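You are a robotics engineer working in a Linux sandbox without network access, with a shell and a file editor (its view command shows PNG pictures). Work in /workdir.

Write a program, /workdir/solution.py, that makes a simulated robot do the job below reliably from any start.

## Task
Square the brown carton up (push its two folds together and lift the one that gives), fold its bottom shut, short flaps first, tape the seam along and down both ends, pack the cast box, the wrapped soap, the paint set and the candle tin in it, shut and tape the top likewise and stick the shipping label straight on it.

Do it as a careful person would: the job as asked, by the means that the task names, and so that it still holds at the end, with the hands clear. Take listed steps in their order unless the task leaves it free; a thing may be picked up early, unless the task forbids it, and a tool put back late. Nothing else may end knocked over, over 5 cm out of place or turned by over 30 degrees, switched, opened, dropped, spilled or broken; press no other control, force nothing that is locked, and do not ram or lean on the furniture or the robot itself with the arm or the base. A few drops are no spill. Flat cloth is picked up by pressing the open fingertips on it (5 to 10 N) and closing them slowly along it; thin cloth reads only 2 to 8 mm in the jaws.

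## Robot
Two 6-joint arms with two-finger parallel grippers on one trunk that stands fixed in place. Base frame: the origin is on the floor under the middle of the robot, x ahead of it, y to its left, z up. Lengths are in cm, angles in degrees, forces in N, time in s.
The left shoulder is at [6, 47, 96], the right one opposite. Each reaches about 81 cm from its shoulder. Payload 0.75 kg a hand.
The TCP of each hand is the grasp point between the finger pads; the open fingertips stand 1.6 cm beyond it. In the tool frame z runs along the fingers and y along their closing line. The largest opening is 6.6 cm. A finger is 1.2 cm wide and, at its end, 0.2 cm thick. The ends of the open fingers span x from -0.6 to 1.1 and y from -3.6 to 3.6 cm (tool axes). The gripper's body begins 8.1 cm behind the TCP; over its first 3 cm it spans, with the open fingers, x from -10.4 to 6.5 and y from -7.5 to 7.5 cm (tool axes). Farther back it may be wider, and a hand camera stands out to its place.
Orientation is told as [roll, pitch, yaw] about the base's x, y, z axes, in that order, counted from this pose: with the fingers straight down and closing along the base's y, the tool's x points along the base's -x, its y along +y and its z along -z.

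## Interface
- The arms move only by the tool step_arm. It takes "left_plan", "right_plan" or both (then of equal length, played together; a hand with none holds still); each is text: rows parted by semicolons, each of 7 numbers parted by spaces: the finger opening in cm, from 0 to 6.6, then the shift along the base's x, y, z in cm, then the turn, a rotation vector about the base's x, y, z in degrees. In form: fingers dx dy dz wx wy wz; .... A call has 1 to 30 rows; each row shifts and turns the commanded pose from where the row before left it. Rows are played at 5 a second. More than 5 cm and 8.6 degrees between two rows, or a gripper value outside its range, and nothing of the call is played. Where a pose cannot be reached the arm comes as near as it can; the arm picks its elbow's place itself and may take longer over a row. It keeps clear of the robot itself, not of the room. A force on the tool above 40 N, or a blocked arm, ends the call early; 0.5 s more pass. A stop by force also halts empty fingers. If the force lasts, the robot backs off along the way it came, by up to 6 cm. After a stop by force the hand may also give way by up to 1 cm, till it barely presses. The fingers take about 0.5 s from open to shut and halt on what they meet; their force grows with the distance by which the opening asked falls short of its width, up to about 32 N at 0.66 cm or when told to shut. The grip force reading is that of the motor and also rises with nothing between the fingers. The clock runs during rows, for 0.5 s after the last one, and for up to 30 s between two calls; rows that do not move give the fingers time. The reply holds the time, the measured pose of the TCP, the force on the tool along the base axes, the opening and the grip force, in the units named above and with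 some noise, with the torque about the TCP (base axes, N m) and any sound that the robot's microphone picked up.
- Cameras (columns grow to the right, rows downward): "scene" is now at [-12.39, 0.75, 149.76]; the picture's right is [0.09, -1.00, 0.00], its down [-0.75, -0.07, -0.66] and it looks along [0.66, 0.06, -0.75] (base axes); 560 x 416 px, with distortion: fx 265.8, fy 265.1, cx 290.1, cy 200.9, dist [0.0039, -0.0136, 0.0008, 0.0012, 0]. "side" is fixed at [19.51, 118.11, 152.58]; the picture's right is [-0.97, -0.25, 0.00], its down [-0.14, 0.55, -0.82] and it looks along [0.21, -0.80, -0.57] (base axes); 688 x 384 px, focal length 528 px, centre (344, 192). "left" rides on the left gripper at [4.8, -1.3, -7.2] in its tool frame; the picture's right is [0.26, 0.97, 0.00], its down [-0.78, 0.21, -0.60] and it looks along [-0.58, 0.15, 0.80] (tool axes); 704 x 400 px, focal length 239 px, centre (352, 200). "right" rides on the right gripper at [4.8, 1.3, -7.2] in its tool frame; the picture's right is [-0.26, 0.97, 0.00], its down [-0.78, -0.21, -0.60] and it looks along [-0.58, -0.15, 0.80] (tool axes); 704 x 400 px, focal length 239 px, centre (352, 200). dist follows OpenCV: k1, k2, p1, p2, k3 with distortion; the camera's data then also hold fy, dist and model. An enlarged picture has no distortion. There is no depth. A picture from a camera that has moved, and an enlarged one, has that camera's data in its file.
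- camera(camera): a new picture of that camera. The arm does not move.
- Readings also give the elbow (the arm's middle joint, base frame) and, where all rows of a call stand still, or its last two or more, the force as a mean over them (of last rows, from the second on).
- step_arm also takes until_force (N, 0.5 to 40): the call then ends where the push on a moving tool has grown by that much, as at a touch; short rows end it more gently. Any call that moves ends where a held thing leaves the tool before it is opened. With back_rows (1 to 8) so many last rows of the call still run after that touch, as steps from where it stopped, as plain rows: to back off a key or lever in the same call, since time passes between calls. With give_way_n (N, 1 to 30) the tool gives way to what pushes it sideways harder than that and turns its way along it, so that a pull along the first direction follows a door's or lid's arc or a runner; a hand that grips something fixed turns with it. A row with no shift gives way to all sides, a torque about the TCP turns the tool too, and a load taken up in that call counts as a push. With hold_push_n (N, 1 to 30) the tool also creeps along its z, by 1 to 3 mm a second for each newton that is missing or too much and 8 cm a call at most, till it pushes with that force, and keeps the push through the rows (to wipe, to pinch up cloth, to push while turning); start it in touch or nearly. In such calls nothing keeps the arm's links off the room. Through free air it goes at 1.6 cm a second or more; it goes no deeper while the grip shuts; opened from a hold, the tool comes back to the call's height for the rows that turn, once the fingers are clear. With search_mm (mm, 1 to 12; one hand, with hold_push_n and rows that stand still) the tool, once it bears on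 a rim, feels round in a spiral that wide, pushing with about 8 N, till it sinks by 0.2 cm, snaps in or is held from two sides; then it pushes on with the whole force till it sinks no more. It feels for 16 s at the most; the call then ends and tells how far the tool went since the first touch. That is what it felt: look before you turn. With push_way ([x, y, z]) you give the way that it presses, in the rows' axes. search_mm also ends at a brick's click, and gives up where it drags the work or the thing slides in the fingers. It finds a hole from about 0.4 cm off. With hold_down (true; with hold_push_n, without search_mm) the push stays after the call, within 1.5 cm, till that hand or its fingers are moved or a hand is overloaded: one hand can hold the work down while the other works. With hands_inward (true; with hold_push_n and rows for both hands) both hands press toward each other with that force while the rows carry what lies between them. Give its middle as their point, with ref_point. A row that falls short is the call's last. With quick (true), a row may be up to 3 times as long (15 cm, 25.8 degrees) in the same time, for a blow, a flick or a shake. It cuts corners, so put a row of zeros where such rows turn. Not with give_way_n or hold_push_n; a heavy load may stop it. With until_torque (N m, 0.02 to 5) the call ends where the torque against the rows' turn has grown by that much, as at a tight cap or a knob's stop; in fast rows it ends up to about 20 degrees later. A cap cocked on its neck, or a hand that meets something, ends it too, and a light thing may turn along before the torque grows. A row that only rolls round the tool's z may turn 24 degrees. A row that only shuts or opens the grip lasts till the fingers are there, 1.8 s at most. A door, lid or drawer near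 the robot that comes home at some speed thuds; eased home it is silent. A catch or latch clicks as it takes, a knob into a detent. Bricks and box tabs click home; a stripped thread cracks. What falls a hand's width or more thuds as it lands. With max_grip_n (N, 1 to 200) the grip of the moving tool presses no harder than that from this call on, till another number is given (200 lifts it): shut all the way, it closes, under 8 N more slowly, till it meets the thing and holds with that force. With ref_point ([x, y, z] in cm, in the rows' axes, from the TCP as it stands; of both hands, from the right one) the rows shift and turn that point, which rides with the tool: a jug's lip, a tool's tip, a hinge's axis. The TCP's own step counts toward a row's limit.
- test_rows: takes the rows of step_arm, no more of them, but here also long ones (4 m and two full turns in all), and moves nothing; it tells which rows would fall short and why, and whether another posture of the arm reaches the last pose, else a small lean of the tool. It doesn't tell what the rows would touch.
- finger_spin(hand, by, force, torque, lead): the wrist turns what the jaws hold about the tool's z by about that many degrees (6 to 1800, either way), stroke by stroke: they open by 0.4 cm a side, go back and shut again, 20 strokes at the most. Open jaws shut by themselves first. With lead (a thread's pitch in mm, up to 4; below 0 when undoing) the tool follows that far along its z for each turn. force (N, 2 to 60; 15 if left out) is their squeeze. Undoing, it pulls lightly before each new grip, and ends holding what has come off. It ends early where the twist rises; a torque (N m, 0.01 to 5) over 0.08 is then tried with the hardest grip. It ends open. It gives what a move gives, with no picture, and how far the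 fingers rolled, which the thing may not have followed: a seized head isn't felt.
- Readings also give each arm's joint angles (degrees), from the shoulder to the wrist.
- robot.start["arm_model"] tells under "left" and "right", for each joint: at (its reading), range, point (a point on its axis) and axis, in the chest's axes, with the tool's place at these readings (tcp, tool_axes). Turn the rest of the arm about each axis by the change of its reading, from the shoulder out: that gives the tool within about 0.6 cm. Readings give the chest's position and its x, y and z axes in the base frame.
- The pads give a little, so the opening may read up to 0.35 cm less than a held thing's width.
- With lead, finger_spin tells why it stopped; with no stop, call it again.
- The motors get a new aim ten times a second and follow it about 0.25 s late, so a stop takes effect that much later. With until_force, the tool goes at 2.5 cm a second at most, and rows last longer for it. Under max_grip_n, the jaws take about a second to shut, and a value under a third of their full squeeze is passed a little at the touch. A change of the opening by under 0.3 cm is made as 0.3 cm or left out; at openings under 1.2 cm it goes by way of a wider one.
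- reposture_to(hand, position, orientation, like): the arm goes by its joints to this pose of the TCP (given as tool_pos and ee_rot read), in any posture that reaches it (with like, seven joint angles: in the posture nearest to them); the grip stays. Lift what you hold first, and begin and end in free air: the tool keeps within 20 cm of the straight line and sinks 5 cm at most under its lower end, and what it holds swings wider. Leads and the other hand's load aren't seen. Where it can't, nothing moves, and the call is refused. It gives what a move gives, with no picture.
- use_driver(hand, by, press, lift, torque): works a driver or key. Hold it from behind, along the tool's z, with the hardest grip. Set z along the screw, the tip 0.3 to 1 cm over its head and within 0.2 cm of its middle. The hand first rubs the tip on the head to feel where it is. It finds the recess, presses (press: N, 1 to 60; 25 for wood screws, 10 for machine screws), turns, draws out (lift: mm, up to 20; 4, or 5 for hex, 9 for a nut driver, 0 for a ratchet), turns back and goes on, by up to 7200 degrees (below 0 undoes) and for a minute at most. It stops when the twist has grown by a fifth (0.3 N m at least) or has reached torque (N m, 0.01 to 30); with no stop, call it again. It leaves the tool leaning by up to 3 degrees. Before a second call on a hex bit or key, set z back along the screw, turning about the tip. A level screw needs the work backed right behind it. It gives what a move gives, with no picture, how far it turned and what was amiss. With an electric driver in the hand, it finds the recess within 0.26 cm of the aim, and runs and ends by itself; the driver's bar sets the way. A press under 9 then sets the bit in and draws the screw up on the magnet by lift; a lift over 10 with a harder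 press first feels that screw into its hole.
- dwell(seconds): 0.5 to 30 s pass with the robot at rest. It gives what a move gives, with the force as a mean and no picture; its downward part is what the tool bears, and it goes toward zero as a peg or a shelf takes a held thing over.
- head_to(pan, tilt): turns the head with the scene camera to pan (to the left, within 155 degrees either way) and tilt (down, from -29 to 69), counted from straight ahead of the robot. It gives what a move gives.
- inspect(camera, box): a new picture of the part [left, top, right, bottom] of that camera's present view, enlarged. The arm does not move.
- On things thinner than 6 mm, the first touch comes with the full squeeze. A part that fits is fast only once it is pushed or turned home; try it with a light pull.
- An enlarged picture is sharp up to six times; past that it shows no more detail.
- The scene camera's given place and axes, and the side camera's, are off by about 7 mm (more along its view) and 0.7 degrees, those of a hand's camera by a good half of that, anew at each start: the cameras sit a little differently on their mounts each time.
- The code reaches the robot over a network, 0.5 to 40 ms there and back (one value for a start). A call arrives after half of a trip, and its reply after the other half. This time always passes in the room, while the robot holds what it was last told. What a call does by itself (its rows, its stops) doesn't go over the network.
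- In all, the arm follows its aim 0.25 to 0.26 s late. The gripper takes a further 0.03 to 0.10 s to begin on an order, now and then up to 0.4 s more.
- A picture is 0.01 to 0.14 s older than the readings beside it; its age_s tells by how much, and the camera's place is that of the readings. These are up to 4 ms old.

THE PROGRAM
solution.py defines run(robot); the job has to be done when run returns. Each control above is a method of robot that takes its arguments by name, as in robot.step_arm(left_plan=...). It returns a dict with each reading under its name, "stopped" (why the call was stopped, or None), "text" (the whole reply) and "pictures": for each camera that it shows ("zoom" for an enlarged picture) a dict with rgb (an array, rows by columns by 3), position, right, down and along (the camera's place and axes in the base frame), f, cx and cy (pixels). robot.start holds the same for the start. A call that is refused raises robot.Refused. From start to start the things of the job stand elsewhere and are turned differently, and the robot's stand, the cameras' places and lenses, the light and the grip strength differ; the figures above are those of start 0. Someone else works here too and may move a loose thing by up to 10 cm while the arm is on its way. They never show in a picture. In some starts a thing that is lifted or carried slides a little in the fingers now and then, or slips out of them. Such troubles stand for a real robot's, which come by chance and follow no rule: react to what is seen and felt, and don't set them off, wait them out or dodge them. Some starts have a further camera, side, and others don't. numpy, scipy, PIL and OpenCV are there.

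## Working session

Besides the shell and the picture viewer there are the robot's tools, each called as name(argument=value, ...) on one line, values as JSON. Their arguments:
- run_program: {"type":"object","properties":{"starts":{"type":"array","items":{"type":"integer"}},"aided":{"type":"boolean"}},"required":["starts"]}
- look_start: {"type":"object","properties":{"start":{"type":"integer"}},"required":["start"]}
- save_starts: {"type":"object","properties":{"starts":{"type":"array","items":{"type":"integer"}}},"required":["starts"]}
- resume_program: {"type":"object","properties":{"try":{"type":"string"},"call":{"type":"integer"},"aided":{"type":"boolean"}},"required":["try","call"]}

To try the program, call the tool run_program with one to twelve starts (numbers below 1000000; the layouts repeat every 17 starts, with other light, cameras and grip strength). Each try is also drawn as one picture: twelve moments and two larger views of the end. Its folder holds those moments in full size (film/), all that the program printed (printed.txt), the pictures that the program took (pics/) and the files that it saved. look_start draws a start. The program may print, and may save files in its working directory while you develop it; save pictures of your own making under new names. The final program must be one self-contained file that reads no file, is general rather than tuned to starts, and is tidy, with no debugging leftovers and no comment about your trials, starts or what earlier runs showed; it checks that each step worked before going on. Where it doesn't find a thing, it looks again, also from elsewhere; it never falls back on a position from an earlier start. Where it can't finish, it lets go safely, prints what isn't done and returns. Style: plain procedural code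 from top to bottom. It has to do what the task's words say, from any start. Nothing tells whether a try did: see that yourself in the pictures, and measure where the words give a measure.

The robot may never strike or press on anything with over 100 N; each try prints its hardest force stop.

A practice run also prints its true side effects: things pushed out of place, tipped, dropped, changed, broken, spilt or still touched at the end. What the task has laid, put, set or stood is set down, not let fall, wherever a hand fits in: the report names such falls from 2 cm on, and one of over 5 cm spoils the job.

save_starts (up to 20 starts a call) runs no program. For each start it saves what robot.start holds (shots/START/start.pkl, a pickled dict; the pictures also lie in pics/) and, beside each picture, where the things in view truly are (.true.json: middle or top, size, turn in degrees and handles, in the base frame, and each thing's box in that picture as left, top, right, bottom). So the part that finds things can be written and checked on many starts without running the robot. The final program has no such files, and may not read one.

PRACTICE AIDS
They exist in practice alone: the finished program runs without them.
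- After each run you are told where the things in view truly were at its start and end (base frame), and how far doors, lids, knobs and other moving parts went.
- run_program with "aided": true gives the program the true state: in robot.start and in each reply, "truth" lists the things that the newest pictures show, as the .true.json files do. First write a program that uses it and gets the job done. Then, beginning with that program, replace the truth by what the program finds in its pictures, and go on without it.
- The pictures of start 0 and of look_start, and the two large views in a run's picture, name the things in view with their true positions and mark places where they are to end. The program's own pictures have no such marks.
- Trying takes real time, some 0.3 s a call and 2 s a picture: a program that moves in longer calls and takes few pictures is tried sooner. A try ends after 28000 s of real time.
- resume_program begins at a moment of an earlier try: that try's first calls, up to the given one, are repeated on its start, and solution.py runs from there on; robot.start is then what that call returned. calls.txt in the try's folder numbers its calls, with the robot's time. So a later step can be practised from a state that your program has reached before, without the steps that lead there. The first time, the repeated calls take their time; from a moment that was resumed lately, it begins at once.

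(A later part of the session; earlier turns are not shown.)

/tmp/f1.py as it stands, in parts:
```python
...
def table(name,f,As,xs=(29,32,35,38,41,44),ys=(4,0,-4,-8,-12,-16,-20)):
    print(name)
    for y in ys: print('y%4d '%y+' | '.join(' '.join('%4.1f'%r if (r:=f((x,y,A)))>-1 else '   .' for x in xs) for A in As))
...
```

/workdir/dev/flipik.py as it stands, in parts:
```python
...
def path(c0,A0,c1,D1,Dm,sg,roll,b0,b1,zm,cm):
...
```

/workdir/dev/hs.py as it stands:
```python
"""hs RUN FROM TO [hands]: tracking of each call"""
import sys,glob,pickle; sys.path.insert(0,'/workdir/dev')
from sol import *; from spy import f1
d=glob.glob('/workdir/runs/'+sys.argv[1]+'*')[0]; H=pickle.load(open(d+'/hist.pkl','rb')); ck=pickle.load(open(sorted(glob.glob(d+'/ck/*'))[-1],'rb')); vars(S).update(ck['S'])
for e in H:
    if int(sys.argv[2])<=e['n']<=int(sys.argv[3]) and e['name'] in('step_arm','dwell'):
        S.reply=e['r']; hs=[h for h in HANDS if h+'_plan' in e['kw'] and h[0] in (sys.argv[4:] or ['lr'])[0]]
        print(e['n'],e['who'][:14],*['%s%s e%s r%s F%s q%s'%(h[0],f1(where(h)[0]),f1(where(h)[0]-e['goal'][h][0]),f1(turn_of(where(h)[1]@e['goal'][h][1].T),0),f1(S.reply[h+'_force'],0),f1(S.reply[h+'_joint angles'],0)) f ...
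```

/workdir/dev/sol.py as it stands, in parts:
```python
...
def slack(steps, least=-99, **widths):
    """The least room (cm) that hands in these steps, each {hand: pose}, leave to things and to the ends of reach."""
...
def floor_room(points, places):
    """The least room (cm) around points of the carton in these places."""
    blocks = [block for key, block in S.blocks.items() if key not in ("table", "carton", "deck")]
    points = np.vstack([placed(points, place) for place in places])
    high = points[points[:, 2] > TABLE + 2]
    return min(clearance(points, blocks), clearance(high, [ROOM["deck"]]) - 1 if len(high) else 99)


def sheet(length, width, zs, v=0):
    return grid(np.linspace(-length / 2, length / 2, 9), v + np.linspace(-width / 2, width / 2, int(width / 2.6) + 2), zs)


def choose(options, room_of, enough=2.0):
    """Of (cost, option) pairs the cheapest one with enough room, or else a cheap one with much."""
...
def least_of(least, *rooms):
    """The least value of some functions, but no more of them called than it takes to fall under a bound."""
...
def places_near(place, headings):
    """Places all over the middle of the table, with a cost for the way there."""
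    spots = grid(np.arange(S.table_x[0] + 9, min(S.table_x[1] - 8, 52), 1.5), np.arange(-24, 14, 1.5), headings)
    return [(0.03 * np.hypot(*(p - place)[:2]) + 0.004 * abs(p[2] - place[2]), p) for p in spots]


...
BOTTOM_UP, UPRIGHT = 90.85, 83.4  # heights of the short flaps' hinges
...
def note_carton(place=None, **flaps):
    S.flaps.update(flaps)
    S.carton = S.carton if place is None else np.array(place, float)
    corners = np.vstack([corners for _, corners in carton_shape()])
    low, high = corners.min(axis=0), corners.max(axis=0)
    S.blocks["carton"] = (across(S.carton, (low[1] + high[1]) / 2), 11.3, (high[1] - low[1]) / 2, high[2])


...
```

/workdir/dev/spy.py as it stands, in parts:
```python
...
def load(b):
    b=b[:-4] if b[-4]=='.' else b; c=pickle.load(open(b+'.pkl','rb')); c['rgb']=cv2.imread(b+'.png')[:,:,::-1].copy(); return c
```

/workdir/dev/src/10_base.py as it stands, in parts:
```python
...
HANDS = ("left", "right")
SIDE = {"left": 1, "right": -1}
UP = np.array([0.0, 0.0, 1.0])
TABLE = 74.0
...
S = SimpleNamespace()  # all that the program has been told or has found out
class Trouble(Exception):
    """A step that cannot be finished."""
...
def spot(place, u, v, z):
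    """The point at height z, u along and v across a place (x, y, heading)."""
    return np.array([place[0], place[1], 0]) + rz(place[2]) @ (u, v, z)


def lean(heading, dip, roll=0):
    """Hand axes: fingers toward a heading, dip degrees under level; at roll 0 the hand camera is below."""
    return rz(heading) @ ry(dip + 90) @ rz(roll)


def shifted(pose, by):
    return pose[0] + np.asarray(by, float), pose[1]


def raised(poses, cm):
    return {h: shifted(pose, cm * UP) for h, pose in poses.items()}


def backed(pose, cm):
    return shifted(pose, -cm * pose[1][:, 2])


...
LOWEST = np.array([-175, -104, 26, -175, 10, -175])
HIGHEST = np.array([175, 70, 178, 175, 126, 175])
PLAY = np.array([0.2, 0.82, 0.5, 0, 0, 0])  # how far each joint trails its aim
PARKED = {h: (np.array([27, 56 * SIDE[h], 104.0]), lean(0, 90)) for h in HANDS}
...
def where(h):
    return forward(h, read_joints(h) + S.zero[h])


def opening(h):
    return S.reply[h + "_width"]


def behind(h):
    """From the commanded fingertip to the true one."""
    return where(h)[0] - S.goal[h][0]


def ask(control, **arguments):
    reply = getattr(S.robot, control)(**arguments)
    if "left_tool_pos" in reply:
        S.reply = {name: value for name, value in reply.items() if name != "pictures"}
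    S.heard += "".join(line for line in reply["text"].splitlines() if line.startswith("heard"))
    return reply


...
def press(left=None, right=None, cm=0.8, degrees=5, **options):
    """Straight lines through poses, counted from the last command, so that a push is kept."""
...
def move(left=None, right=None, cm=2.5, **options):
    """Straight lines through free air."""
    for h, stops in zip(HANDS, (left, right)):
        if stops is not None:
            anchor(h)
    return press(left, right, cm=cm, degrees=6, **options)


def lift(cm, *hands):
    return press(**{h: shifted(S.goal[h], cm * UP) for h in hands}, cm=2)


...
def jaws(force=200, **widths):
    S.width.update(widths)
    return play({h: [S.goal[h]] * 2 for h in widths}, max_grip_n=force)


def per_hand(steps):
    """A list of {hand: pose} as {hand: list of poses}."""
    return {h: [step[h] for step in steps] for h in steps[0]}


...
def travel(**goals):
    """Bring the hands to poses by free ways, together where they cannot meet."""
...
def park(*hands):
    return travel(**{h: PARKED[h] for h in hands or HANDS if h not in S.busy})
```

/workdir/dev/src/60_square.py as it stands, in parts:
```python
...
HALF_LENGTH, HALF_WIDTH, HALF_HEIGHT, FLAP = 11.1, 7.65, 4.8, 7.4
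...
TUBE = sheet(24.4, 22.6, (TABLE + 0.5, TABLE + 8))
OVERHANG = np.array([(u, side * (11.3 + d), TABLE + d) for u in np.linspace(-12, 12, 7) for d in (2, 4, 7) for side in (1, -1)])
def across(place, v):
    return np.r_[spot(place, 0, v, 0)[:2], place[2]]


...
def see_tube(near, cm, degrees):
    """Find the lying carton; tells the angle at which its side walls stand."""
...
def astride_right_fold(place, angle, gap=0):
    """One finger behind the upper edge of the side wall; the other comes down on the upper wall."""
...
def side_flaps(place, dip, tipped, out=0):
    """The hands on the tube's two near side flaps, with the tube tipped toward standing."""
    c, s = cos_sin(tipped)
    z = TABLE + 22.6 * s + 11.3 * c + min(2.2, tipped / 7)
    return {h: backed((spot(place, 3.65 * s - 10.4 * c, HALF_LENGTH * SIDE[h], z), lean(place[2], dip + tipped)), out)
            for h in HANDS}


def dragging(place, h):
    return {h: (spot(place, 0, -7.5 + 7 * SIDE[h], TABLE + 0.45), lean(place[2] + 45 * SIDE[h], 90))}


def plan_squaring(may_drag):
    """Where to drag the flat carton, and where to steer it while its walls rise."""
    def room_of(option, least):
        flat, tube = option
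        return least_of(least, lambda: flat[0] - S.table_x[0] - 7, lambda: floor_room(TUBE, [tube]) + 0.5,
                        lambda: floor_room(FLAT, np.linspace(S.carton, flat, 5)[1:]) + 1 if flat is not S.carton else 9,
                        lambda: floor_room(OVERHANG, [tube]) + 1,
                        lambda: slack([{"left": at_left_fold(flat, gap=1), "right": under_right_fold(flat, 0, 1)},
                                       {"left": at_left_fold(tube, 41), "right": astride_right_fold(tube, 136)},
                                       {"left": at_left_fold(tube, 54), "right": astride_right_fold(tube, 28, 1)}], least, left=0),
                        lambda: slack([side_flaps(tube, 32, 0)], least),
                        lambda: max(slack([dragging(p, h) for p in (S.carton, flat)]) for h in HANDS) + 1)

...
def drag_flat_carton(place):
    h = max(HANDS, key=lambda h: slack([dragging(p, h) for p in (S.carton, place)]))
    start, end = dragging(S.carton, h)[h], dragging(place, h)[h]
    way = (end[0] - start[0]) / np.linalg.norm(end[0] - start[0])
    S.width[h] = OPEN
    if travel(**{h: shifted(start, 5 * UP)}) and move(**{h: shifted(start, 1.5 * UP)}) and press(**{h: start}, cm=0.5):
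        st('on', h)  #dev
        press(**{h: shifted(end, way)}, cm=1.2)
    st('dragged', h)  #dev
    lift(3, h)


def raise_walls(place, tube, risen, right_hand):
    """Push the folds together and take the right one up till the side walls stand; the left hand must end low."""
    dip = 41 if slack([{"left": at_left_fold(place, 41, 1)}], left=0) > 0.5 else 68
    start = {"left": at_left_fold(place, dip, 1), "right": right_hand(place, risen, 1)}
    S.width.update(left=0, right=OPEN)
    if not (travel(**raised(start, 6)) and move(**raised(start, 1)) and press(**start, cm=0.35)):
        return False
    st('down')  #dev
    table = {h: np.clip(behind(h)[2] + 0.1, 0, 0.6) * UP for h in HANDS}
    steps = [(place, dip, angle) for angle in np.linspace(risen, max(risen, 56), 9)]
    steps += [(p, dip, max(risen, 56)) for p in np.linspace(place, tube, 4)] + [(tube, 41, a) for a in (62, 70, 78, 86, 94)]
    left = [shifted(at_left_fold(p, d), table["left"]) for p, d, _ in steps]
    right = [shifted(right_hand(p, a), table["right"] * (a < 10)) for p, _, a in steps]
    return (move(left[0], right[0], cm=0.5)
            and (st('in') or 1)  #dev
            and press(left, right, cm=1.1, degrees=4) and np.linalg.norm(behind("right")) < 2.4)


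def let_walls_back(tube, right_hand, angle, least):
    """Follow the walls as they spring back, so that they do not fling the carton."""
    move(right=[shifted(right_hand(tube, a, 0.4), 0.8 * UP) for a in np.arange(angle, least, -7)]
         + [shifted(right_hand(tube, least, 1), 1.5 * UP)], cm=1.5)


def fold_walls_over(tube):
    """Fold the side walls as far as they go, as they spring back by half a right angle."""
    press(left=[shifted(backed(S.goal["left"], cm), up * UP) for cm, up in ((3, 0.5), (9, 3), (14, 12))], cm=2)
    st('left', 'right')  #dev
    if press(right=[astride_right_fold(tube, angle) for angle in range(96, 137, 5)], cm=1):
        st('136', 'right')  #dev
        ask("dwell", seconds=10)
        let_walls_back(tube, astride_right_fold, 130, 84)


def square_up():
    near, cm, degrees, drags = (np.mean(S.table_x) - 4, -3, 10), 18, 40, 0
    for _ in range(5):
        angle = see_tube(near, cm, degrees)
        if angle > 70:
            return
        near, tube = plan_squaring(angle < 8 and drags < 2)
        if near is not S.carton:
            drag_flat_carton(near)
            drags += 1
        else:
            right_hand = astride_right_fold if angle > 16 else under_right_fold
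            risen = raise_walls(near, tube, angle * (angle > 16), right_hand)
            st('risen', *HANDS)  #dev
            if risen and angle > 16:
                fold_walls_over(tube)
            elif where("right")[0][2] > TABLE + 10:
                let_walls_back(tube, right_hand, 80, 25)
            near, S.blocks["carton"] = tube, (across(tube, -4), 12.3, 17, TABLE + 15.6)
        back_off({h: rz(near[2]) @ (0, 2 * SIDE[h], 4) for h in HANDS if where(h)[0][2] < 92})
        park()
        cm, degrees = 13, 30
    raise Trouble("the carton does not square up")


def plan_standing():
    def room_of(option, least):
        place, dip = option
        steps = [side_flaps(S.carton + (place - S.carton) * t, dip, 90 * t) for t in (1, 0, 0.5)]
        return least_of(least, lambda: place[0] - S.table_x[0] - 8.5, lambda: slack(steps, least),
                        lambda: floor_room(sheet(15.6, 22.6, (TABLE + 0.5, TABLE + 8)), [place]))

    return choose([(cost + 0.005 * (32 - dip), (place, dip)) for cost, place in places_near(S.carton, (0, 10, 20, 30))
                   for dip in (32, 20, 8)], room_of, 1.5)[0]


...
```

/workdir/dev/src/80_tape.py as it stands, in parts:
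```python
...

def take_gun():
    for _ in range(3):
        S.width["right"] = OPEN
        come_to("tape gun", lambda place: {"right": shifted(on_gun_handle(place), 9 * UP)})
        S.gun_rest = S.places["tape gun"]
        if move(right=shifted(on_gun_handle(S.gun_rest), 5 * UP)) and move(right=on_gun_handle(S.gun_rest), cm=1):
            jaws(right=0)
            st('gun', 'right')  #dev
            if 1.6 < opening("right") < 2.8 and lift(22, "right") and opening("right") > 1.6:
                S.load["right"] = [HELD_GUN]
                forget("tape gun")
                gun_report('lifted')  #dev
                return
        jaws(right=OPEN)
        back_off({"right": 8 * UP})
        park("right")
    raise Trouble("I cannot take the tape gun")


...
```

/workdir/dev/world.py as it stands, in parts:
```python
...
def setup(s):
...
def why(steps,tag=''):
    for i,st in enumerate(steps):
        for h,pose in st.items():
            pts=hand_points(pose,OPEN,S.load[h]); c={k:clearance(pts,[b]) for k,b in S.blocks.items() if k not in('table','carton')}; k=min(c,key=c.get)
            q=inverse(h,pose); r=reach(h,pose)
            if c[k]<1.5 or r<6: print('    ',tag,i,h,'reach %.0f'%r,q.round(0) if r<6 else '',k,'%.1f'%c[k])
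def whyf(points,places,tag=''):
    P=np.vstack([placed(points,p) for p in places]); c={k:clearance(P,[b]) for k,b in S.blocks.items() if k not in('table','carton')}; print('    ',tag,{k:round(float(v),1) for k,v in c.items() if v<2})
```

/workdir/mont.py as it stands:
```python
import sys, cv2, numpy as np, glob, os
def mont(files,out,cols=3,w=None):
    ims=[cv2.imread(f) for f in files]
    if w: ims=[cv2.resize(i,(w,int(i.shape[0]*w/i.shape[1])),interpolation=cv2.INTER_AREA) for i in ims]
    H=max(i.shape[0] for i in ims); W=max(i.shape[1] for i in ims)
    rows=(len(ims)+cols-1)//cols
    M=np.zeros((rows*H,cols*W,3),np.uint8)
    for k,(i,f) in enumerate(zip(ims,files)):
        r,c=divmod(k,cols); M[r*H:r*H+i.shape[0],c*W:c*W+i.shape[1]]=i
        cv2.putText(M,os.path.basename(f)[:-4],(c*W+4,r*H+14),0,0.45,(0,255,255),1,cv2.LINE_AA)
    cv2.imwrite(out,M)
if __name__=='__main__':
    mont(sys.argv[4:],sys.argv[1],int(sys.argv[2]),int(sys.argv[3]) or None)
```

```bash
cd /workdir && grep -h "out of reach" runs/075_*/log.txt | cut -c1-260; python3 - <<'E'
import pickle,glob,numpy as np,sys
sys.path.insert(0,'/workdir/dev')
for r,n in (('075_start148',55),('075_start137',66),('075_start139',64)):
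    H=pickle.load(open(f'/workdir/runs/{r}/hist.pkl','rb'))
    for e in H:
        if e['n']==n and e['name']=='step_arm': print([l for l in e['r']['text'].split('\n') if 'out of reach' in l], e['r']['left_joint angles'], e['r']['right_joint angles'])
q=[]
for f in glob.glob('/workdir/runs/07*/hist.pkl'):
    for e in pickle.load(open(f,'rb')):
        for h in('left','right'):
            if h+'_joint angles' in e['r']: q.append(e['r'][h+'_joint angles'])
q=np.array(q); print(q.min(0),q.max(0))
s=pickle.load(open(glob.glob('/workdir/shots/*/start.pkl')[0],'rb')); print([j['range'] for j in s['arm_model']['left']['joints']] if 'joints' in s['arm_model']['left'] else s['arm_model']['left'])
E
python3 dev/hs.py 075_start148 54 57 l;  python3 dev/hs.py 075_start137 65 67 l; python3 dev/hs.py 075_start139 62 65
```

```text
 66   ! stand_on_end<drive  ['left hand out of reach, approached as far as the arm can: row 18 (row 18: the arm is stretched; short by 0.6 cm and 5.0 degrees)']
 64   ! stand_on_end<drive  ["right hand out of reach, approached as far as the arm can: row 3 (row 3: the arm would meet the robot's body; short by 1.2 cm and 0.0 degrees)"]
 55   ! travel<stand_on_end  ['left hand out of reach, approached as far as the arm can: row 15 (row 15: joint 2 at its end (1 is at the shoulder); short by 3.5 cm and 4.0 degrees)']
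['left hand out of reach, approached as far as the arm can: row 15 (row 15: joint 2 at its end (1 is at the shoulder); short by 3.5 cm and 4.0 degrees)'] [86.5, 69.3, 0.0, 11.6, -54.4, 111.6, 87.8] [73.1, -30.4, 0.0, 160.4, -79.0, 48.4, 115.5]
['left hand out of reach, approached as far as the arm can: row 18 (row 18: the arm is stretched; short by 0.6 cm and 5.0 degrees)'] [64.0, 50.7, 0.0, 15.2, -9.5, 110.6, 75.4] [39.0, 7.1, 0.0, 87.7, -5.2, 80.3, 20.5]
["right hand out of reach, approached as far as the arm can: row 3 (row 3: the arm would meet the robot's body; short by 1.2 cm and 0.0 degrees)"] [89.8, 68.1, 0.0, 19.2, -53.4, 94.3, 92.0] [95.6, -28.0, 0.0, 165.1, -59.2, 71.4, 132.9]
[ -34.5  -34.9    0.    11.6 -125.3   17.  -151.8] [112.9  69.3   0.  165.2 127.6 125.4 169.5]
{'at': [52.9, 22.27, 0.01, 61.53, 0.01, 97.08, 52.78], 'range': [[-175.0, 175.0], [-104.0, 70.0], [0.0, 0.0], [2.0, 178.0], [-175.0, 175.0], [-105.0, 126.0], [-175.0, 175.0]], 'point': [[6.0, 47.0, -4.8], [6.0, 47.0, 0.0], [6.0, 47.0, 0.0], [16.18, 33.54, 25.51], [28.17, 17.68, 27.67], [34.17, 9.75, 28.75], [34.07, 9.88, 18.27]], 'axis': [[0.0, 0.0, -1.0], [0.7976, 0.6032, 0.0], [0.0, 0.0, 0.0], [0.7976, 0.6032, 0.0], [-0.5996, 0.7929, -0.108], [0.7976, 0.6032, -0.0002], [0.0094, -0.0121, 0.9999]], 'slides': [False, False, False, False, False, False, False], 'tcp': [33.99, 9.99, 8.77], 'tool_axes': [[-1.0, 0.0014, 0.0086], [0.0015, 0.9999, 0.0121], [-0.0086, 0.0121, -0.9999]]}
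54 travel<stand_o l(48.9,28.8,104.1) e(-0.0,-0.2,-0.7) r(1,1,-0) F(-4,3,-1) q(35,25,0,62,-28,102,38) rw=92 | (38.5,-15.8,74.2) -75 0
55 travel<stand_o l(24.9,-7.0,93.6) e(3.0,1.3,-0.3) r(4,3,1) F(0,-1,0) q(86,69,0,12,-54,112,88) lw=92 rw=92 | (38.5,-15.8,74.2) -75 0
56 stand_on_end<d l(26.0,-7.0,83.9) e(-0.0,0.4,-1.4) r(2,-1,-0) F(1,-17,-3) q(86,66,0,39,-54,96,109) lw=92 rw=92 | (38.6,-15.8,74.2) -75 0
57 jaws<stand_on_ l(26.1,-7.0,83.9) e(0.1,0.4,-1.4) r(2,-0,-0) F(-0,-8,0) q(86,65,0,40,-54,95,110) lw=89 rw=89 | (38.4,-15.1,74.2) -75 0
65 jaws<stand_on_ l(33.9,-3.5,85.5) e(0.1,-0.1,0.2) r(-1,-0,0) F(-2,6,3) q(81,50,0,75,-75,72,124) lw=91 rw=91 | (44.1,-15.1,74.2) -89 0
66 stand_on_end<d l(33.3,-1.0,101.4) e(-0.8,-3.7,2.6) r(10,-30,-5) F(-3,6,-2) q(64,51,0,15,-10,111,75) rbf=3 lw=88 rw=88 | (31.2,-12.8,86.9) -74 62
67 stand_on_end<d l(34.6,3.0,96.4) e(0.4,0.3,-0.2) r(0,-0,1) F(9,-9,12) q(49,43,0,42,22,100,74) lw=92 rw=92 | (28.3,-12.1,86.0) -70 89
62 travel<stand_o l(50.2,27.7,104.3) e(0.1,0.0,-0.7) r(1,1,-0) F(-9,6,-5) q(34,24,0,61,-25,95,33) r(23.7,-39.4,94.7) e(-0.2,-0.2,0.0) r(-1,0,-0) F(1,4,1) q(79,-33,0,155,-46,79,102) rw=91 | (37.0,-23.5,74.2) -87 0
63 travel<stand_o l(21.6,-11.7,93.2) e(-0.0,0.3,-0.6) r(1,0,0) F(-0,5,4) q(90,69,0,14,-53,99,86) r(22.3,-35.2,94.0) e(-0.2,-0.1,0.0) r(-1,-0,-0) F(0,4,-0) q(98,-35,0,162,-56,77,125) lw=91 rw=91 | (37.0,-23.5,74.2) -87 0
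64 stand_on_end<d l(22.2,-12.5,91.3) e(-3.6,0.2,6.0) r(-1,-0,-0) F(-0,3,4) q(90,68,0,19,-53,94,92) r(22.8,-35.3,91.6) e(-4.0,-0.4,6.3) r(-1,-0,-1) F(-1,-1,4) q(96,-28,0,165,-59,71,133) lw=91 rw=91 | (37.0,-23.5,74.2) -87 0
65 jaws<stand_on_ l(22.2,-12.6,91.0) e(0.0,-0.1,-0.2) r(-0,0,-0) F(-0,13,4) q(90,68,0,20,-53,94,92) r(22.8,-35.3,91.5) e(0.0,-0.0,-0.1) r(-1,-0,0) F(0,-0,2) q(95,-28,0,165,-60,71,133) lw=91 rw=91 | (37.0,-23.5,74.2) -87 0
```

```bash
cd /workdir && python3 - <<'E'
s=open('dev/src/10_base.py').read()
s=s.replace("HIGHEST = np.array([175, 70, 178, 175, 126, 175])","HIGHEST = np.array([175, 70, 166, 175, 126, 175])")
open('dev/src/10_base.py','w').write(s)
s=open('dev/src/60_square.py').read()
s=s.replace('''def dragging(place, h):
    return {h: (spot(place, 0, -7.5 + 7 * SIDE[h], TABLE + 0.45), lean(place[2] + 45 * SIDE[h], 90))}''','''def to_side_flaps(place, dip):
    return [raised(side_flaps(place, dip, 0, out), up) for out, up in ((4.5, 2.5), (3.5, 0.3), (0, 0))]


def dragging(place, h):
    return {h: (spot(place, 0, -7.5 + 3 * SIDE[h], TABLE + 0.6), lean(place[2] + 45 * SIDE[h], 90))}''')
s=s.replace("lambda: slack([side_flaps(tube, 32, 0)], least),","lambda: slack(to_side_flaps(across(tube, 6), 32), least),")
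s=s.replace("press(**{h: shifted(end, way)}, cm=1.2)","press(**{h: shifted(end, 0.5 * way)}, cm=1, hold_push_n=10)")
s=s.replace("    lift(3, h)\n","    lift(4, h)\n")
s=s.replace("np.clip(behind(h)[2] + 0.1, 0, 0.6) * UP","np.clip(1.3 * behind(h)[2] + 0.1, 0, 0.8) * UP")
s=s.replace("return (move(left[0], right[0], cm=0.5)","return (press(*[shifted(start[h], table[h]) for h in HANDS]) and press(left[0], right[0], cm=0.5)")
a=s.index('def let_walls_back'); b=s.index('def square_up')
s=s[:a]+'''def fold_walls_over(tube):
    """Fold the side walls as far as they go, as they spring back by half a right angle; tells where the tube is left."""
    def room_of(place, least):
        return least_of(least, lambda: floor_room(OVERHANG, [place]) + 1, lambda: floor_room(TUBE, [place]) + 0.5,
                        lambda: slack([{"right": astride_right_fold(place, 136)}] + to_side_flaps(place, 32), least) - 0.5)

    press(left=[shifted(backed(S.goal["left"], cm), up * UP) for cm, up in ((3, 0.5), (9, 3), (18, 16))], cm=2.2)
    st('left', 'right')  #dev
    if press(right=[astride_right_fold(tube, angle) for angle in range(96, 137, 5)], cm=1):
        st('136', 'right')  #dev
        tube = choose([(0.03 * v, across(tube, v)) for v in range(0, 13, 2)], room_of, 2.5)[0]
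        press(right=shifted(astride_right_fold(tube, 136), 0.3 * UP), cm=0.8)
        ask("dwell", seconds=9)
        press(right=[shifted(astride_right_fold(tube, angle), up * UP) for angle, up in
                     ((130, 0.8), (120, 1), (110, 1), (100, 1.2), (92, 1.4), (88, 3))], cm=1.3)
    return tube


'''+s[b:]
s=s.replace('''                fold_walls_over(tube)
            elif where("right")[0][2] > TABLE + 10:
                let_walls_back(tube, right_hand, 80, 25)
''','''                tube = fold_walls_over(tube)
            elif where("right")[0][2] > TABLE + 10:
                press(right=[shifted(right_hand(tube, a, (90 - a) / 60), 0.5 * UP) for a in range(84, 23, -10)], cm=1.5)
''')
a=s.index('def plan_standing')
s=s[:a]+'''def standing_up(place, dip, count):
    return [side_flaps(S.carton + (place - S.carton) * t, dip, 90 * t) for t in np.linspace(1, 0, count, endpoint=False)][::-1]


def plan_standing():
    def room_of(option, least):
        place, dip = option
        return least_of(least, lambda: place[0] - S.table_x[0] - 8.5, lambda: slack(standing_up(place, dip, 5)[::-1], least),
                        lambda: floor_room(sheet(15.6, 22.6, (TABLE + 0.5, TABLE + 8)), [place]))

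    rooms = {dip: slack(to_side_flaps(S.carton, dip)) for dip in (32, 20, 8)}
    return choose([(cost + 0.005 * (32 - dip), (place, dip)) for cost, place in places_near(S.carton, (0, 10, 20, 30))
                   for dip in rooms], lambda option, least: min(rooms[option[1]] + 0.5, room_of(option, least)), 1.5)[0]


def stand_on_end():
    """Take the tube by two flaps and stand it up, the bottom end on top."""
    for _ in range(3):
        place, dip = plan_standing()
        S.width.update(left=4.5, right=4.5)
        way = to_side_flaps(S.carton, dip)
        if travel(**way[0]) and move(**per_hand(way[1:]), cm=1.5):
            jaws(force=14, left=0, right=0)
            st('gripped')  #dev
            if min(opening(h) for h in HANDS) > 0.12:
                break
        jaws(left=4.5, right=4.5)
        move(**way[0])
        park()
        see_tube(S.carton, 13, 30)
    else:
        raise Trouble("I cannot take hold of the carton")
    press(**per_hand(standing_up(place, dip, 20)), cm=1.6, degrees=4.8)
    press(**raised(side_flaps(place, dip, 90), -2.2), cm=0.6)
    st('stood')  #dev
    jaws(left=3.5, right=3.5)
    move(**{h: (S.goal[h][0] + 6 * UP, lean(place[2], min(100, dip + 75))) for h in HANDS})
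    note_carton(place + (0, 0, 90), hinge=BOTTOM_UP, short=0, left=0, right=0)
    park()


'''
open('dev/src/60_square.py','w').write(s)
E
./build -u 3; cat > /tmp/p1.py <<'E'
import sys; sys.path.insert(0,'/workdir/dev')
from world import *
sol.press=lambda *a,**k: True; sol.ask=lambda *a,**k: None; S.goal={'left':PARKED['left']}
for s in range(17):
    setup(s); t0=time.time(); c=S.carton
    flat,tube=plan_squaring(True); r=ROOMS[-1]
    S.carton=fold_walls_over(tube); r2=ROOMS[-1]; place,dip=plan_standing()
    print(s,c,'|',flat-c,tube,'%.1f'%r,'|',S.carton,'%.1f'%r2,'| stand',place,dip,'%.1f'%ROOMS[-1],'t %.1f'%(time.time()-t0))
    if ROOMS[-1]<0.8: why(to_side_flaps(S.carton,dip)+standing_up(place,dip,5)); whyf(sheet(15.6, 22.6, (TABLE + 0.5, TABLE + 8)), [place])
E
python3 /tmp/p1.py
```

```text
0 [42.9 10.  12. ] | [0. 0. 0.] [44.8  1.2 12. ] 1.2 | [44.8  1.2 12. ] 1.7 | stand [41.  0.  0.] 8 -1.0 t 1.9
      0 left reach 30  deck 0.3
      0 right reach 15  deck 1.2
      1 left reach 27  deck -1.5
      2 left reach 26  deck 0.9
      7 left reach -2 [ 41.  49.  24.   6. 113.  43.] ('cast box', 0) 21.7
      7 right reach -2 [ 41.  49.  24.   6. 113.  43.] ('tape gun', 0) 18.9
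      {}
1 [ 32.7 -12.4  29. ] | [4.8 9.4 0. ] [ 41.9 -10.9  29. ] 1.2 | [39.  -5.6 29. ] 1.4 | stand [30.  -7.5 10. ] 32 1.5 t 3.9
2 [ 36.4   4.  -12. ] | [0. 0. 0.] [ 34.5  -4.8 -12. ] -0.1 | [ 34.5  -4.8 -12. ] 1.4 | stand [30. -3.  0.] 32 1.5 t 4.0
3 [ 39.5 -15.3  26. ] | [-8.   4.8  0. ] [ 36.8 -21.3   5. ] 0.1 | [ 36.2 -15.3   5. ] 0.5 | stand [30.  -7.5 10. ] 32 1.5 t 3.9
4 [40.8  8.   0. ] | [-9.3 -2.   0. ] [31.5  0.   0. ] 0.9 | [31.5  0.   0. ] 1.3 | stand [31.5  0.   0. ] 32 1.5 t 2.3
5 [35.5 -2.5  0. ] | [0. 0. 0.] [35.5 -5.5  0. ] 1.0 | [35.5 -5.5  0. ] 1.4 | stand [30. -3.  0.] 32 1.5 t 0.4
6 [35.5 -2.5  0. ] | [0. 0. 0.] [ 35.5 -11.5   0. ] 1.0 | [ 35.5 -11.5   0. ] 1.4 | stand [30.  -7.5 10. ] 32 1.5 t 0.3
7 [31.8 -5.5 -4. ] | [1.2 5.5 0. ] [32.6 -6.  -4. ] 1.2 | [32.6 -6.  -4. ] 1.4 | stand [30. -6. 10.] 32 1.5 t 0.5
8 [36.1 -4.5 -7. ] | [0. 0. 0.] [ 35.4 -10.5  -7. ] 1.2 | [ 35.4 -10.5  -7. ] 1.4 | stand [30.  -7.5 10. ] 32 1.5 t 0.3
9 [32.2 -0.5 12. ] | [0. 0. 0.] [32.8 -3.4  5. ] 1.2 | [32.8 -3.4  5. ] 1.4 | stand [30. -3.  0.] 32 1.5 t 0.2
10 [ 29.  -16.5  22. ] | [1. 3. 0.] [ 33.4 -21.8   5. ] 1.2 | [ 32.8 -15.9   5. ] 1.4 | stand [ 30. -12.  20.] 20 0.0 t 5.5
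      1 left reach 13  deck 1.0
      1 right reach 6 [109.  13. 156. -72.  73. 169.] deck 1.0
      2 left reach 13  deck -0.5
      2 right reach 1 [ 99.  18. 157. -84.  70. 174.] deck -0.5
      5 left reach 5 [ 75.  43.  31. -17. 105.  85.] deck 18.0
      6 left reach 1 [ 65.  45.  27.   2. 109.  83.] deck 18.2
      {'deck': 1.3, ('wrapped soap', 0): 0.4}
11 [36.7  6.3  4. ] | [0. 0. 0.] [36.7  6.3  5. ] 1.2 | [36.7  6.3  5. ] 1.4 | stand [30.  3.  0.] 32 1.5 t 0.5
12 [35.4 -4.7 20. ] | [0. 0. 0.] [ 38.5 -13.2  20. ] 1.1 | [37.1 -9.4 20. ] 1.4 | stand [30.  -7.5 10. ] 32 1.5 t 0.6
13 [35.5 -2.5  0. ] | [0. 0. 0.] [35.5 -5.5  0. ] 1.0 | [35.5 -5.5  0. ] 1.4 | stand [30. -3.  0.] 32 1.5 t 0.3
14 [31.1  1.4  1. ] | [ 0.4 -2.9  0. ] [ 31.7 -10.5   1. ] 1.2 | [ 31.7 -10.5   1. ] 1.3 | stand [30.  -7.5 10. ] 32 1.5 t 0.4
15 [ 35.5 -12.5   0. ] | [0. 0. 0.] [ 35.5 -21.5   0. ] 1.0 | [ 35.5 -17.5   0. ] 1.4 | stand [28.5 -9.  10. ] 32 0.4 t 4.8
      6 left reach 4 [ 59.  44.  30.  14. 111.  71.] deck 18.1
      {'deck': 1.4, ('cast box', 0): 0.9}
16 [35.8  2.5 26. ] | [0. 0. 0.] [39.7 -5.6 26. ] 1.1 | [39.7 -5.6 26. ] 1.4 | stand [30. -6. 10.] 32 1.5 t 1.2
```

```bash
cd /workdir && python3 - <<'E'
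s=open('dev/src/60_square.py').read()
s=s.replace("tube = choose([(0.03 * v, across(tube, v)) for v in range(0, 13, 2)], room_of, 2.5)[0]",
"tube = choose([(0.03 * abs(tube[1] + v + 4), across(tube, v)) for v in range(0, 13, 2)], room_of, 1.2)[0]")
s=s.replace('''    return {h: backed((spot(place, 3.65 * s - 10.4 * c, HALF_LENGTH * SIDE[h], z), lean(place[2], dip + tipped)), out)
            for h in HANDS}''','''    return {h: backed((spot(place, 3.65 * s - 10.4 * c, HALF_LENGTH * SIDE[h], z), lean(place[2], dip)), out) for h in HANDS}''')
s=s.replace('''def to_side_flaps(place, dip):
    return [raised(side_flaps(place, dip, 0, out), up)''','''def to_side_flaps(place):
    return [raised(side_flaps(place, 32, 0, out), up)''')
s=s.replace("to_side_flaps(across(tube, 6), 32)","to_side_flaps(across(tube, 6))").replace("to_side_flaps(place, 32)","to_side_flaps(place)").replace("to_side_flaps(S.carton, dip)\n","to_side_flaps(S.carton)\n")
s=s.replace('''    return [side_flaps(S.carton + (place - S.carton) * t, dip, 90 * t) for t in np.linspace(1, 0, count, endpoint=False)][::-1]''',
'''    return [side_flaps(S.carton + (place - S.carton) * t, min(dip, 32 + 90 * t), 90 * t) for t in np.linspace(0, 1, count + 1)[1:]]''')
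s=s.replace('''    rooms = {dip: slack(to_side_flaps(S.carton, dip)) for dip in (32, 20, 8)}
    return choose([(cost + 0.005 * (32 - dip), (place, dip)) for cost, place in places_near(S.carton, (0, 10, 20, 30))
                   for dip in rooms], lambda option, least: min(rooms[option[1]] + 0.5, room_of(option, least)), 1.5)[0]''',
'''    return choose([(cost + 0.02 * (110 - dip), (place, dip)) for cost, place in places_near(S.carton, (0, 10, 20, 30))
                   for dip in (110, 95, 80)], room_of, 1.5)[0]''')
s=s.replace("lean(place[2], min(100, dip + 75))","lean(place[2], dip - 15)")
open('dev/src/60_square.py','w').write(s)
E
./build -u 3; sed -i 's/to_side_flaps(S.carton,dip)/to_side_flaps(S.carton)/' /tmp/p1.py; python3 /tmp/p1.py
```

```text
0 [42.9 10.  12. ] | [0. 0. 0.] [44.8  1.2 12. ] 1.2 | [44.8  1.2 12. ] 1.2 | stand [44.  0. 10.] 80 1.5 t 1.0
1 [ 32.7 -12.4  29. ] | [4.8 9.4 0. ] [ 41.9 -10.9  29. ] 1.2 | [39.  -5.6 29. ] 1.2 | stand [34.5 -7.5 20. ] 110 1.5 t 2.3
2 [ 36.4   4.  -12. ] | [0. 0. 0.] [ 34.5  -4.8 -12. ] -0.1 | [ 34.5  -4.8 -12. ] 1.2 | stand [34.5 -4.5 10. ] 110 1.5 t 4.1
3 [ 39.5 -15.3  26. ] | [-8.   4.8  0. ] [ 36.8 -21.3   5. ] 0.1 | [ 36.1 -13.3   5. ] 0.5 | stand [31.5 -9.  20. ] 110 1.5 t 5.9
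4 [40.8  8.   0. ] | [-9.3 -2.   0. ] [31.5  0.   0. ] 0.9 | [31.5  0.   0. ] 1.2 | stand [31.5  0.   0. ] 110 1.5 t 3.6
5 [35.5 -2.5  0. ] | [0. 0. 0.] [35.5 -5.5  0. ] 1.0 | [35.5 -3.5  0. ] 1.2 | stand [34.5 -1.5  0. ] 110 1.5 t 0.2
6 [35.5 -2.5  0. ] | [0. 0. 0.] [ 35.5 -11.5   0. ] 1.0 | [35.5 -3.5  0. ] 1.2 | stand [34.5 -3.  10. ] 110 1.5 t 0.2
7 [31.8 -5.5 -4. ] | [1.2 5.5 0. ] [32.6 -6.  -4. ] 1.2 | [32.7 -4.  -4. ] 1.2 | stand [33. -3.  0.] 110 1.5 t 0.7
8 [36.1 -4.5 -7. ] | [0. 0. 0.] [ 35.4 -10.5  -7. ] 1.2 | [36.1 -4.5 -7. ] 1.2 | stand [34.5 -4.5 10. ] 110 1.5 t 0.2
9 [32.2 -0.5 12. ] | [0. 0. 0.] [32.8 -3.4  5. ] 1.2 | [32.8 -3.4  5. ] 1.2 | stand [33. -3.  0.] 110 1.5 t 0.2
10 [ 29.  -16.5  22. ] | [1. 3. 0.] [ 33.4 -21.8   5. ] 1.2 | [ 32.5 -11.9   5. ] 1.2 | stand [ 33. -12.  10.] 80 1.5 t 4.5
11 [36.7  6.3  4. ] | [0. 0. 0.] [36.7  6.3  5. ] 1.2 | [36.7  6.3  5. ] 1.2 | stand [33.  3.  0.] 110 1.5 t 0.3
12 [35.4 -4.7 20. ] | [0. 0. 0.] [ 38.5 -13.2  20. ] 1.1 | [36.4 -7.5 20. ] 1.2 | stand [34.5 -7.5 20. ] 110 1.5 t 0.2
13 [35.5 -2.5  0. ] | [0. 0. 0.] [35.5 -5.5  0. ] 1.0 | [35.5 -3.5  0. ] 1.2 | stand [34.5 -1.5  0. ] 110 1.5 t 0.2
14 [31.1  1.4  1. ] | [ 0.4 -2.9  0. ] [ 31.7 -10.5   1. ] 1.2 | [31.6 -4.5  1. ] 1.2 | stand [31.5 -4.5  0. ] 110 1.5 t 0.6
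15 [ 35.5 -12.5   0. ] | [0. 0. 0.] [ 35.5 -21.5   0. ] 1.0 | [ 35.5 -11.5   0. ] 1.2 | stand [ 33.  -10.5  30. ] 110 1.5 t 0.3
16 [35.8  2.5 26. ] | [0. 0. 0.] [39.7 -5.6 26. ] 1.1 | [38.9 -3.8 26. ] 1.2 | stand [34.5 -7.5 20. ] 110 1.5 t 0.3
```

```bash
cd /workdir && sed -i 's/^    take_gun()$/    S.busy = {"left"}  #dev\n    take_gun()/' dev/src/80_tape.py && ./build 073_start147 6
```

```text
try 073_start147 call 103
```

resume_program(try="073_start147", call=103, aided=true)

```text
start 147: the program ran to its end; ended at 329 s after 40 calls; force stops 1, the hardest at 40 N; side effects: none; picture: runs/076_start147/film.png
truly, at the start (base frame, cm): brown carton middle [36.7, 6.3, 74.2], turned -86.0 degrees; cast box middle [25.5, 25.1, 75.5], turned -113.0 degrees; brown carton inside top [32.5, 6.0, 81.8], turned -86.0 degrees; wrapped soap middle [35.7, 46.4, 75.3], turned -97.0 degrees; paint set middle [23.5, -31.2, 75.6], turned -77.0 degrees; candle tin middle [42.9, 34.3, 75.8], turned 36.0 degrees; shipping label middle [55.2, 29.6, 81.5], turned -72.0 degrees; brown carton front bottom flap middle [28.1, 5.6, 74.2], turned to 0.0 degrees (shut 90.0, open 0.0); brown carton left bottom flap middle [28.2, 9.2, 74.8], turned to 0.0 degrees (shut 90.0, open 0.0); brown carton back bottom flap middle [29.2, -9.3, 75.1], turned to 0.0 degrees (shut 90.0, open 0.0); brown carton left wall middle [36.4, 9.8, 74.8], turned to 2.0 degrees (shut 90.0, open 0.0); brown carton back wall middle [37.8, -8.6, 75.1], turned to 178.0 degrees (shut 90.0, open 0.0); brown carton front top flap middle [45.3, 7.0, 74.2], turned to 0.0 degrees (shut 90.0, open 0.0); brown carton left top flap middle [44.6, 10.5, 74.8], turned to 0.0 degrees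 (shut 90.0, open 0.0); brown carton back top flap middle [46.4, -8.0, 75.1], turned to 0.0 degrees (shut 90.0, open 0.0); label feeder middle [57.6, 30.4, 77.7], turned -72.0 degrees
truly, at the end (base frame, cm): brown carton middle [32.7, -9.1, 86.4], turned -43.0 degrees; cast box middle [25.5, 25.1, 75.5], turned -113.0 degrees; brown carton inside top [37.9, -3.5, 90.6], turned -43.0 degrees; wrapped soap middle [35.7, 46.4, 75.3], turned -97.0 degrees; paint set middle [23.5, -31.2, 75.6], turned -77.0 degrees; candle tin middle [42.9, 34.3, 75.8], turned 36.0 degrees; shipping label middle [55.2, 29.6, 81.5], turned -72.0 degrees; candle jar middle [36.0, -80.5, 77.0], turned -90.0 degrees; red tape gun middle [44.0, -38.3, 76.9], turned 22.0 degrees; candle jar middle [45.5, -80.5, 77.0], turned -90.0 degrees
truly, parts that move: brown carton front bottom flap turns from 90 (shut) to 0 (open) degrees: 0 at the start, -0.6 to 91 on the way, 53.5 at the end; brown carton left bottom flap turns from 90 (shut) to 0 (open) degrees: 0 at the start, -3.2 to 167 on the way, 97.7 at the end; brown carton back bottom flap turns from 90 (shut) to 0 (open) degrees: 0 at the start, -1 to 90.7 on the way, 53.3 at the end; brown carton left wall turns from 90 (shut) to 0 (open) degrees: 2 at the start, 2 to 135 on the way, 87.4 at the end; brown carton back wall turns from 90 (shut) to 0 (open) degrees: 178 at the start, 45 to 178 on the way, 92.6 at the end; brown carton front top flap turns from 90 (shut) to 0 (open) degrees: 0 at the start, -0.1 to 1 on the way, 0.2 at the end; brown carton left top flap turns from 90 (shut) to 0 (open) degrees: 0 at the start, 0 to 0 on the way, -0 at the end; brown carton back top flap turns from 90 (shut) to 0 (open) degrees: 0 at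 the start, 0 to 4.1 on the way, 1 at the end
```

```bash
cd /workdir && ./lg | sed 's/; the commanded pose.*//' | head -50; python3 mont.py v/a.png 4 480 runs/076_start147/film/*.png
```

```text
#### runs/076_start147
103 == 6 tape  t=229 wall=0
104   again tape gun [ 44.21 -37.56  15.86]  0.66
109 gun r e(-0.2,0.1,-0.1) F(2,-1,12) w2.3 fbf=91 kbf=90 lbf=98 rbf=104 lw=91 | (32.2,-10.6,86.4) -20 90
110 lifted true (-30.6,26.1,-7.5) -kin (-0.1,-0.7,0.3) dR (-1,-2,1) T-0.02 C (-0.2,0.1,0.4) 
112   ! travel<tape_seam  ['right hand out of reach, approached as far as the arm can: row 20 (row 20: the arm is stretched; short by 1.2 cm and 0.0 degrees)']
112 up true (-16.1,2.5,2.0) -kin (0.0,0.4,-0.3) dR (-0,-1,1) T-0.03 C (-0.2,0.1,0.4) 
113 pre true (-14.3,1.2,-6.9) -kin (0.2,0.4,-0.2) dR (1,-1,1) T-0.06 C (-0.2,0.1,0.4) 
114 (-8.5,-4.9,-10,0,0) true (-12.7,2.1,-7.5) -kin (-2.3,1.0,-0.8) dR (-5,-2,8) T0.85 C (-0.2,0.1,0.4) 
115 (-8.5,-1.4,-10,0,0) true (-12.8,1.9,-3.8) -kin (-2.4,1.2,-0.8) dR (-6,-3,9) T0.78 C (-0.2,0.1,0.4) 
116 (-10,0.1,-10,-3,0) true (-12.7,1.3,-2.4) -kin (-1.9,0.8,-0.9) dR (-2,-2,7) T0.23 C (-0.2,0.1,0.4) 
117 (-11,1.2,-8,-8,0) true (-12.6,1.4,-1.4) -kin (-1.3,1.0,-0.9) dR (-6,-2,5) T-0.01 C (-0.2,0.1,0.4) 
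118 (-10,1.1,0,-12,0) true (-12.7,1.6,-1.1) -kin (-1.7,0.9,-0.7) dR (-4,-2,6) T0.36 C (-0.2,0.1,0.4) 
119 (-8,0.2,5,-12,0) true (-12.7,1.5,-1.2) -kin (-2.5,0.7,-0.4) dR (-4,-2,8) T0.85 C (-0.2,0.1,0.4) 
120 (-4,0.2,10,-12,0) true (-9.0,3.3,1.1) -kin (-3.9,3.3,0.1) dR (-14,-8,11) T0.35 C (-0.3,-0.0,0.4) 
123 (8.5,0.2,32,-12,0) true (5.4,13.2,-0.9) -kin (-0.4,4.7,-0.9) dR (-5,-11,-3) T-0.33 C (1.6,5.3,-21.6) 
125 pinned l e(-0.5,-0.4,1.4) F(2,-2,15) fbf=54 kbf=90 lbf=98 rbf=97 lw=87 rw=87 | (33.0,-8.5,86.4) -44 90
126 (11,0.6,45,-10,3) true (11.6,11.9,-0.6) -kin (-0.7,4.5,-1.0) dR (-5,-11,-4) T-0.37 C (3.3,0.5,-23.6) 
127 (12.5,0.6,55,-6,5) true (12.9,12.5,-0.6) -kin (-1.1,4.5,-0.8) dR (-5,-11,-4) T-0.43 C (3.3,0.5,-23.6) 
128 (13.5,0.3,75,0,5) true (13.2,12.6,-0.5) -kin (-1.4,4.4,-0.4) dR (-5,-11,-3) T-0.46 C (3.3,0.5,-23.6) 
129 (9,0.3,75,0,5) true (8.8,11.1,-0.9) -kin (-1.3,4.5,-0.4) dR (-5,-11,-4) T-0.31 C (3.3,0.5,-23.6) 
130 (9,-2.6,75,0,5) true (8.8,10.9,-3.1) -kin (-1.3,4.3,-0.4) dR (-5,-11,-3) T-0.33 C (3.3,0.5,-23.6) 
131 (14,-2.4,72,0,5) true (13.8,12.8,-3.1) -kin (-1.3,4.5,-0.5) dR (-5,-11,-3) T-0.43 C (3.3,0.5,-23.6) 
132 (15,0.6,50,0,5) true (14.9,13.4,-0.7) -kin (-0.9,4.6,-0.3) dR (-5,-11,-4) T-0.25 C (3.3,0.5,-23.6) 
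133 (15,6,40,0,0) true (15.4,13.5,5.2) -kin (-0.7,4.7,-0.1) dR (-6,-11,-3) T-0.34 C (3.3,0.5,-23.6) 
142   carton [ 38.14  -4.18 142.88] [ 0.22 -0.67  5.88] 0.86  | (32.7,-9.1,86.4) -43 90
143   carton [ 38.7   -3.88 137.31] [ 0.78 -0.37  0.31] 0.94  | (32.7,-9.1,86.4) -43 90
143 == END t=329 wall=175  | (32.7,-9.1,86.4) -43 90
```

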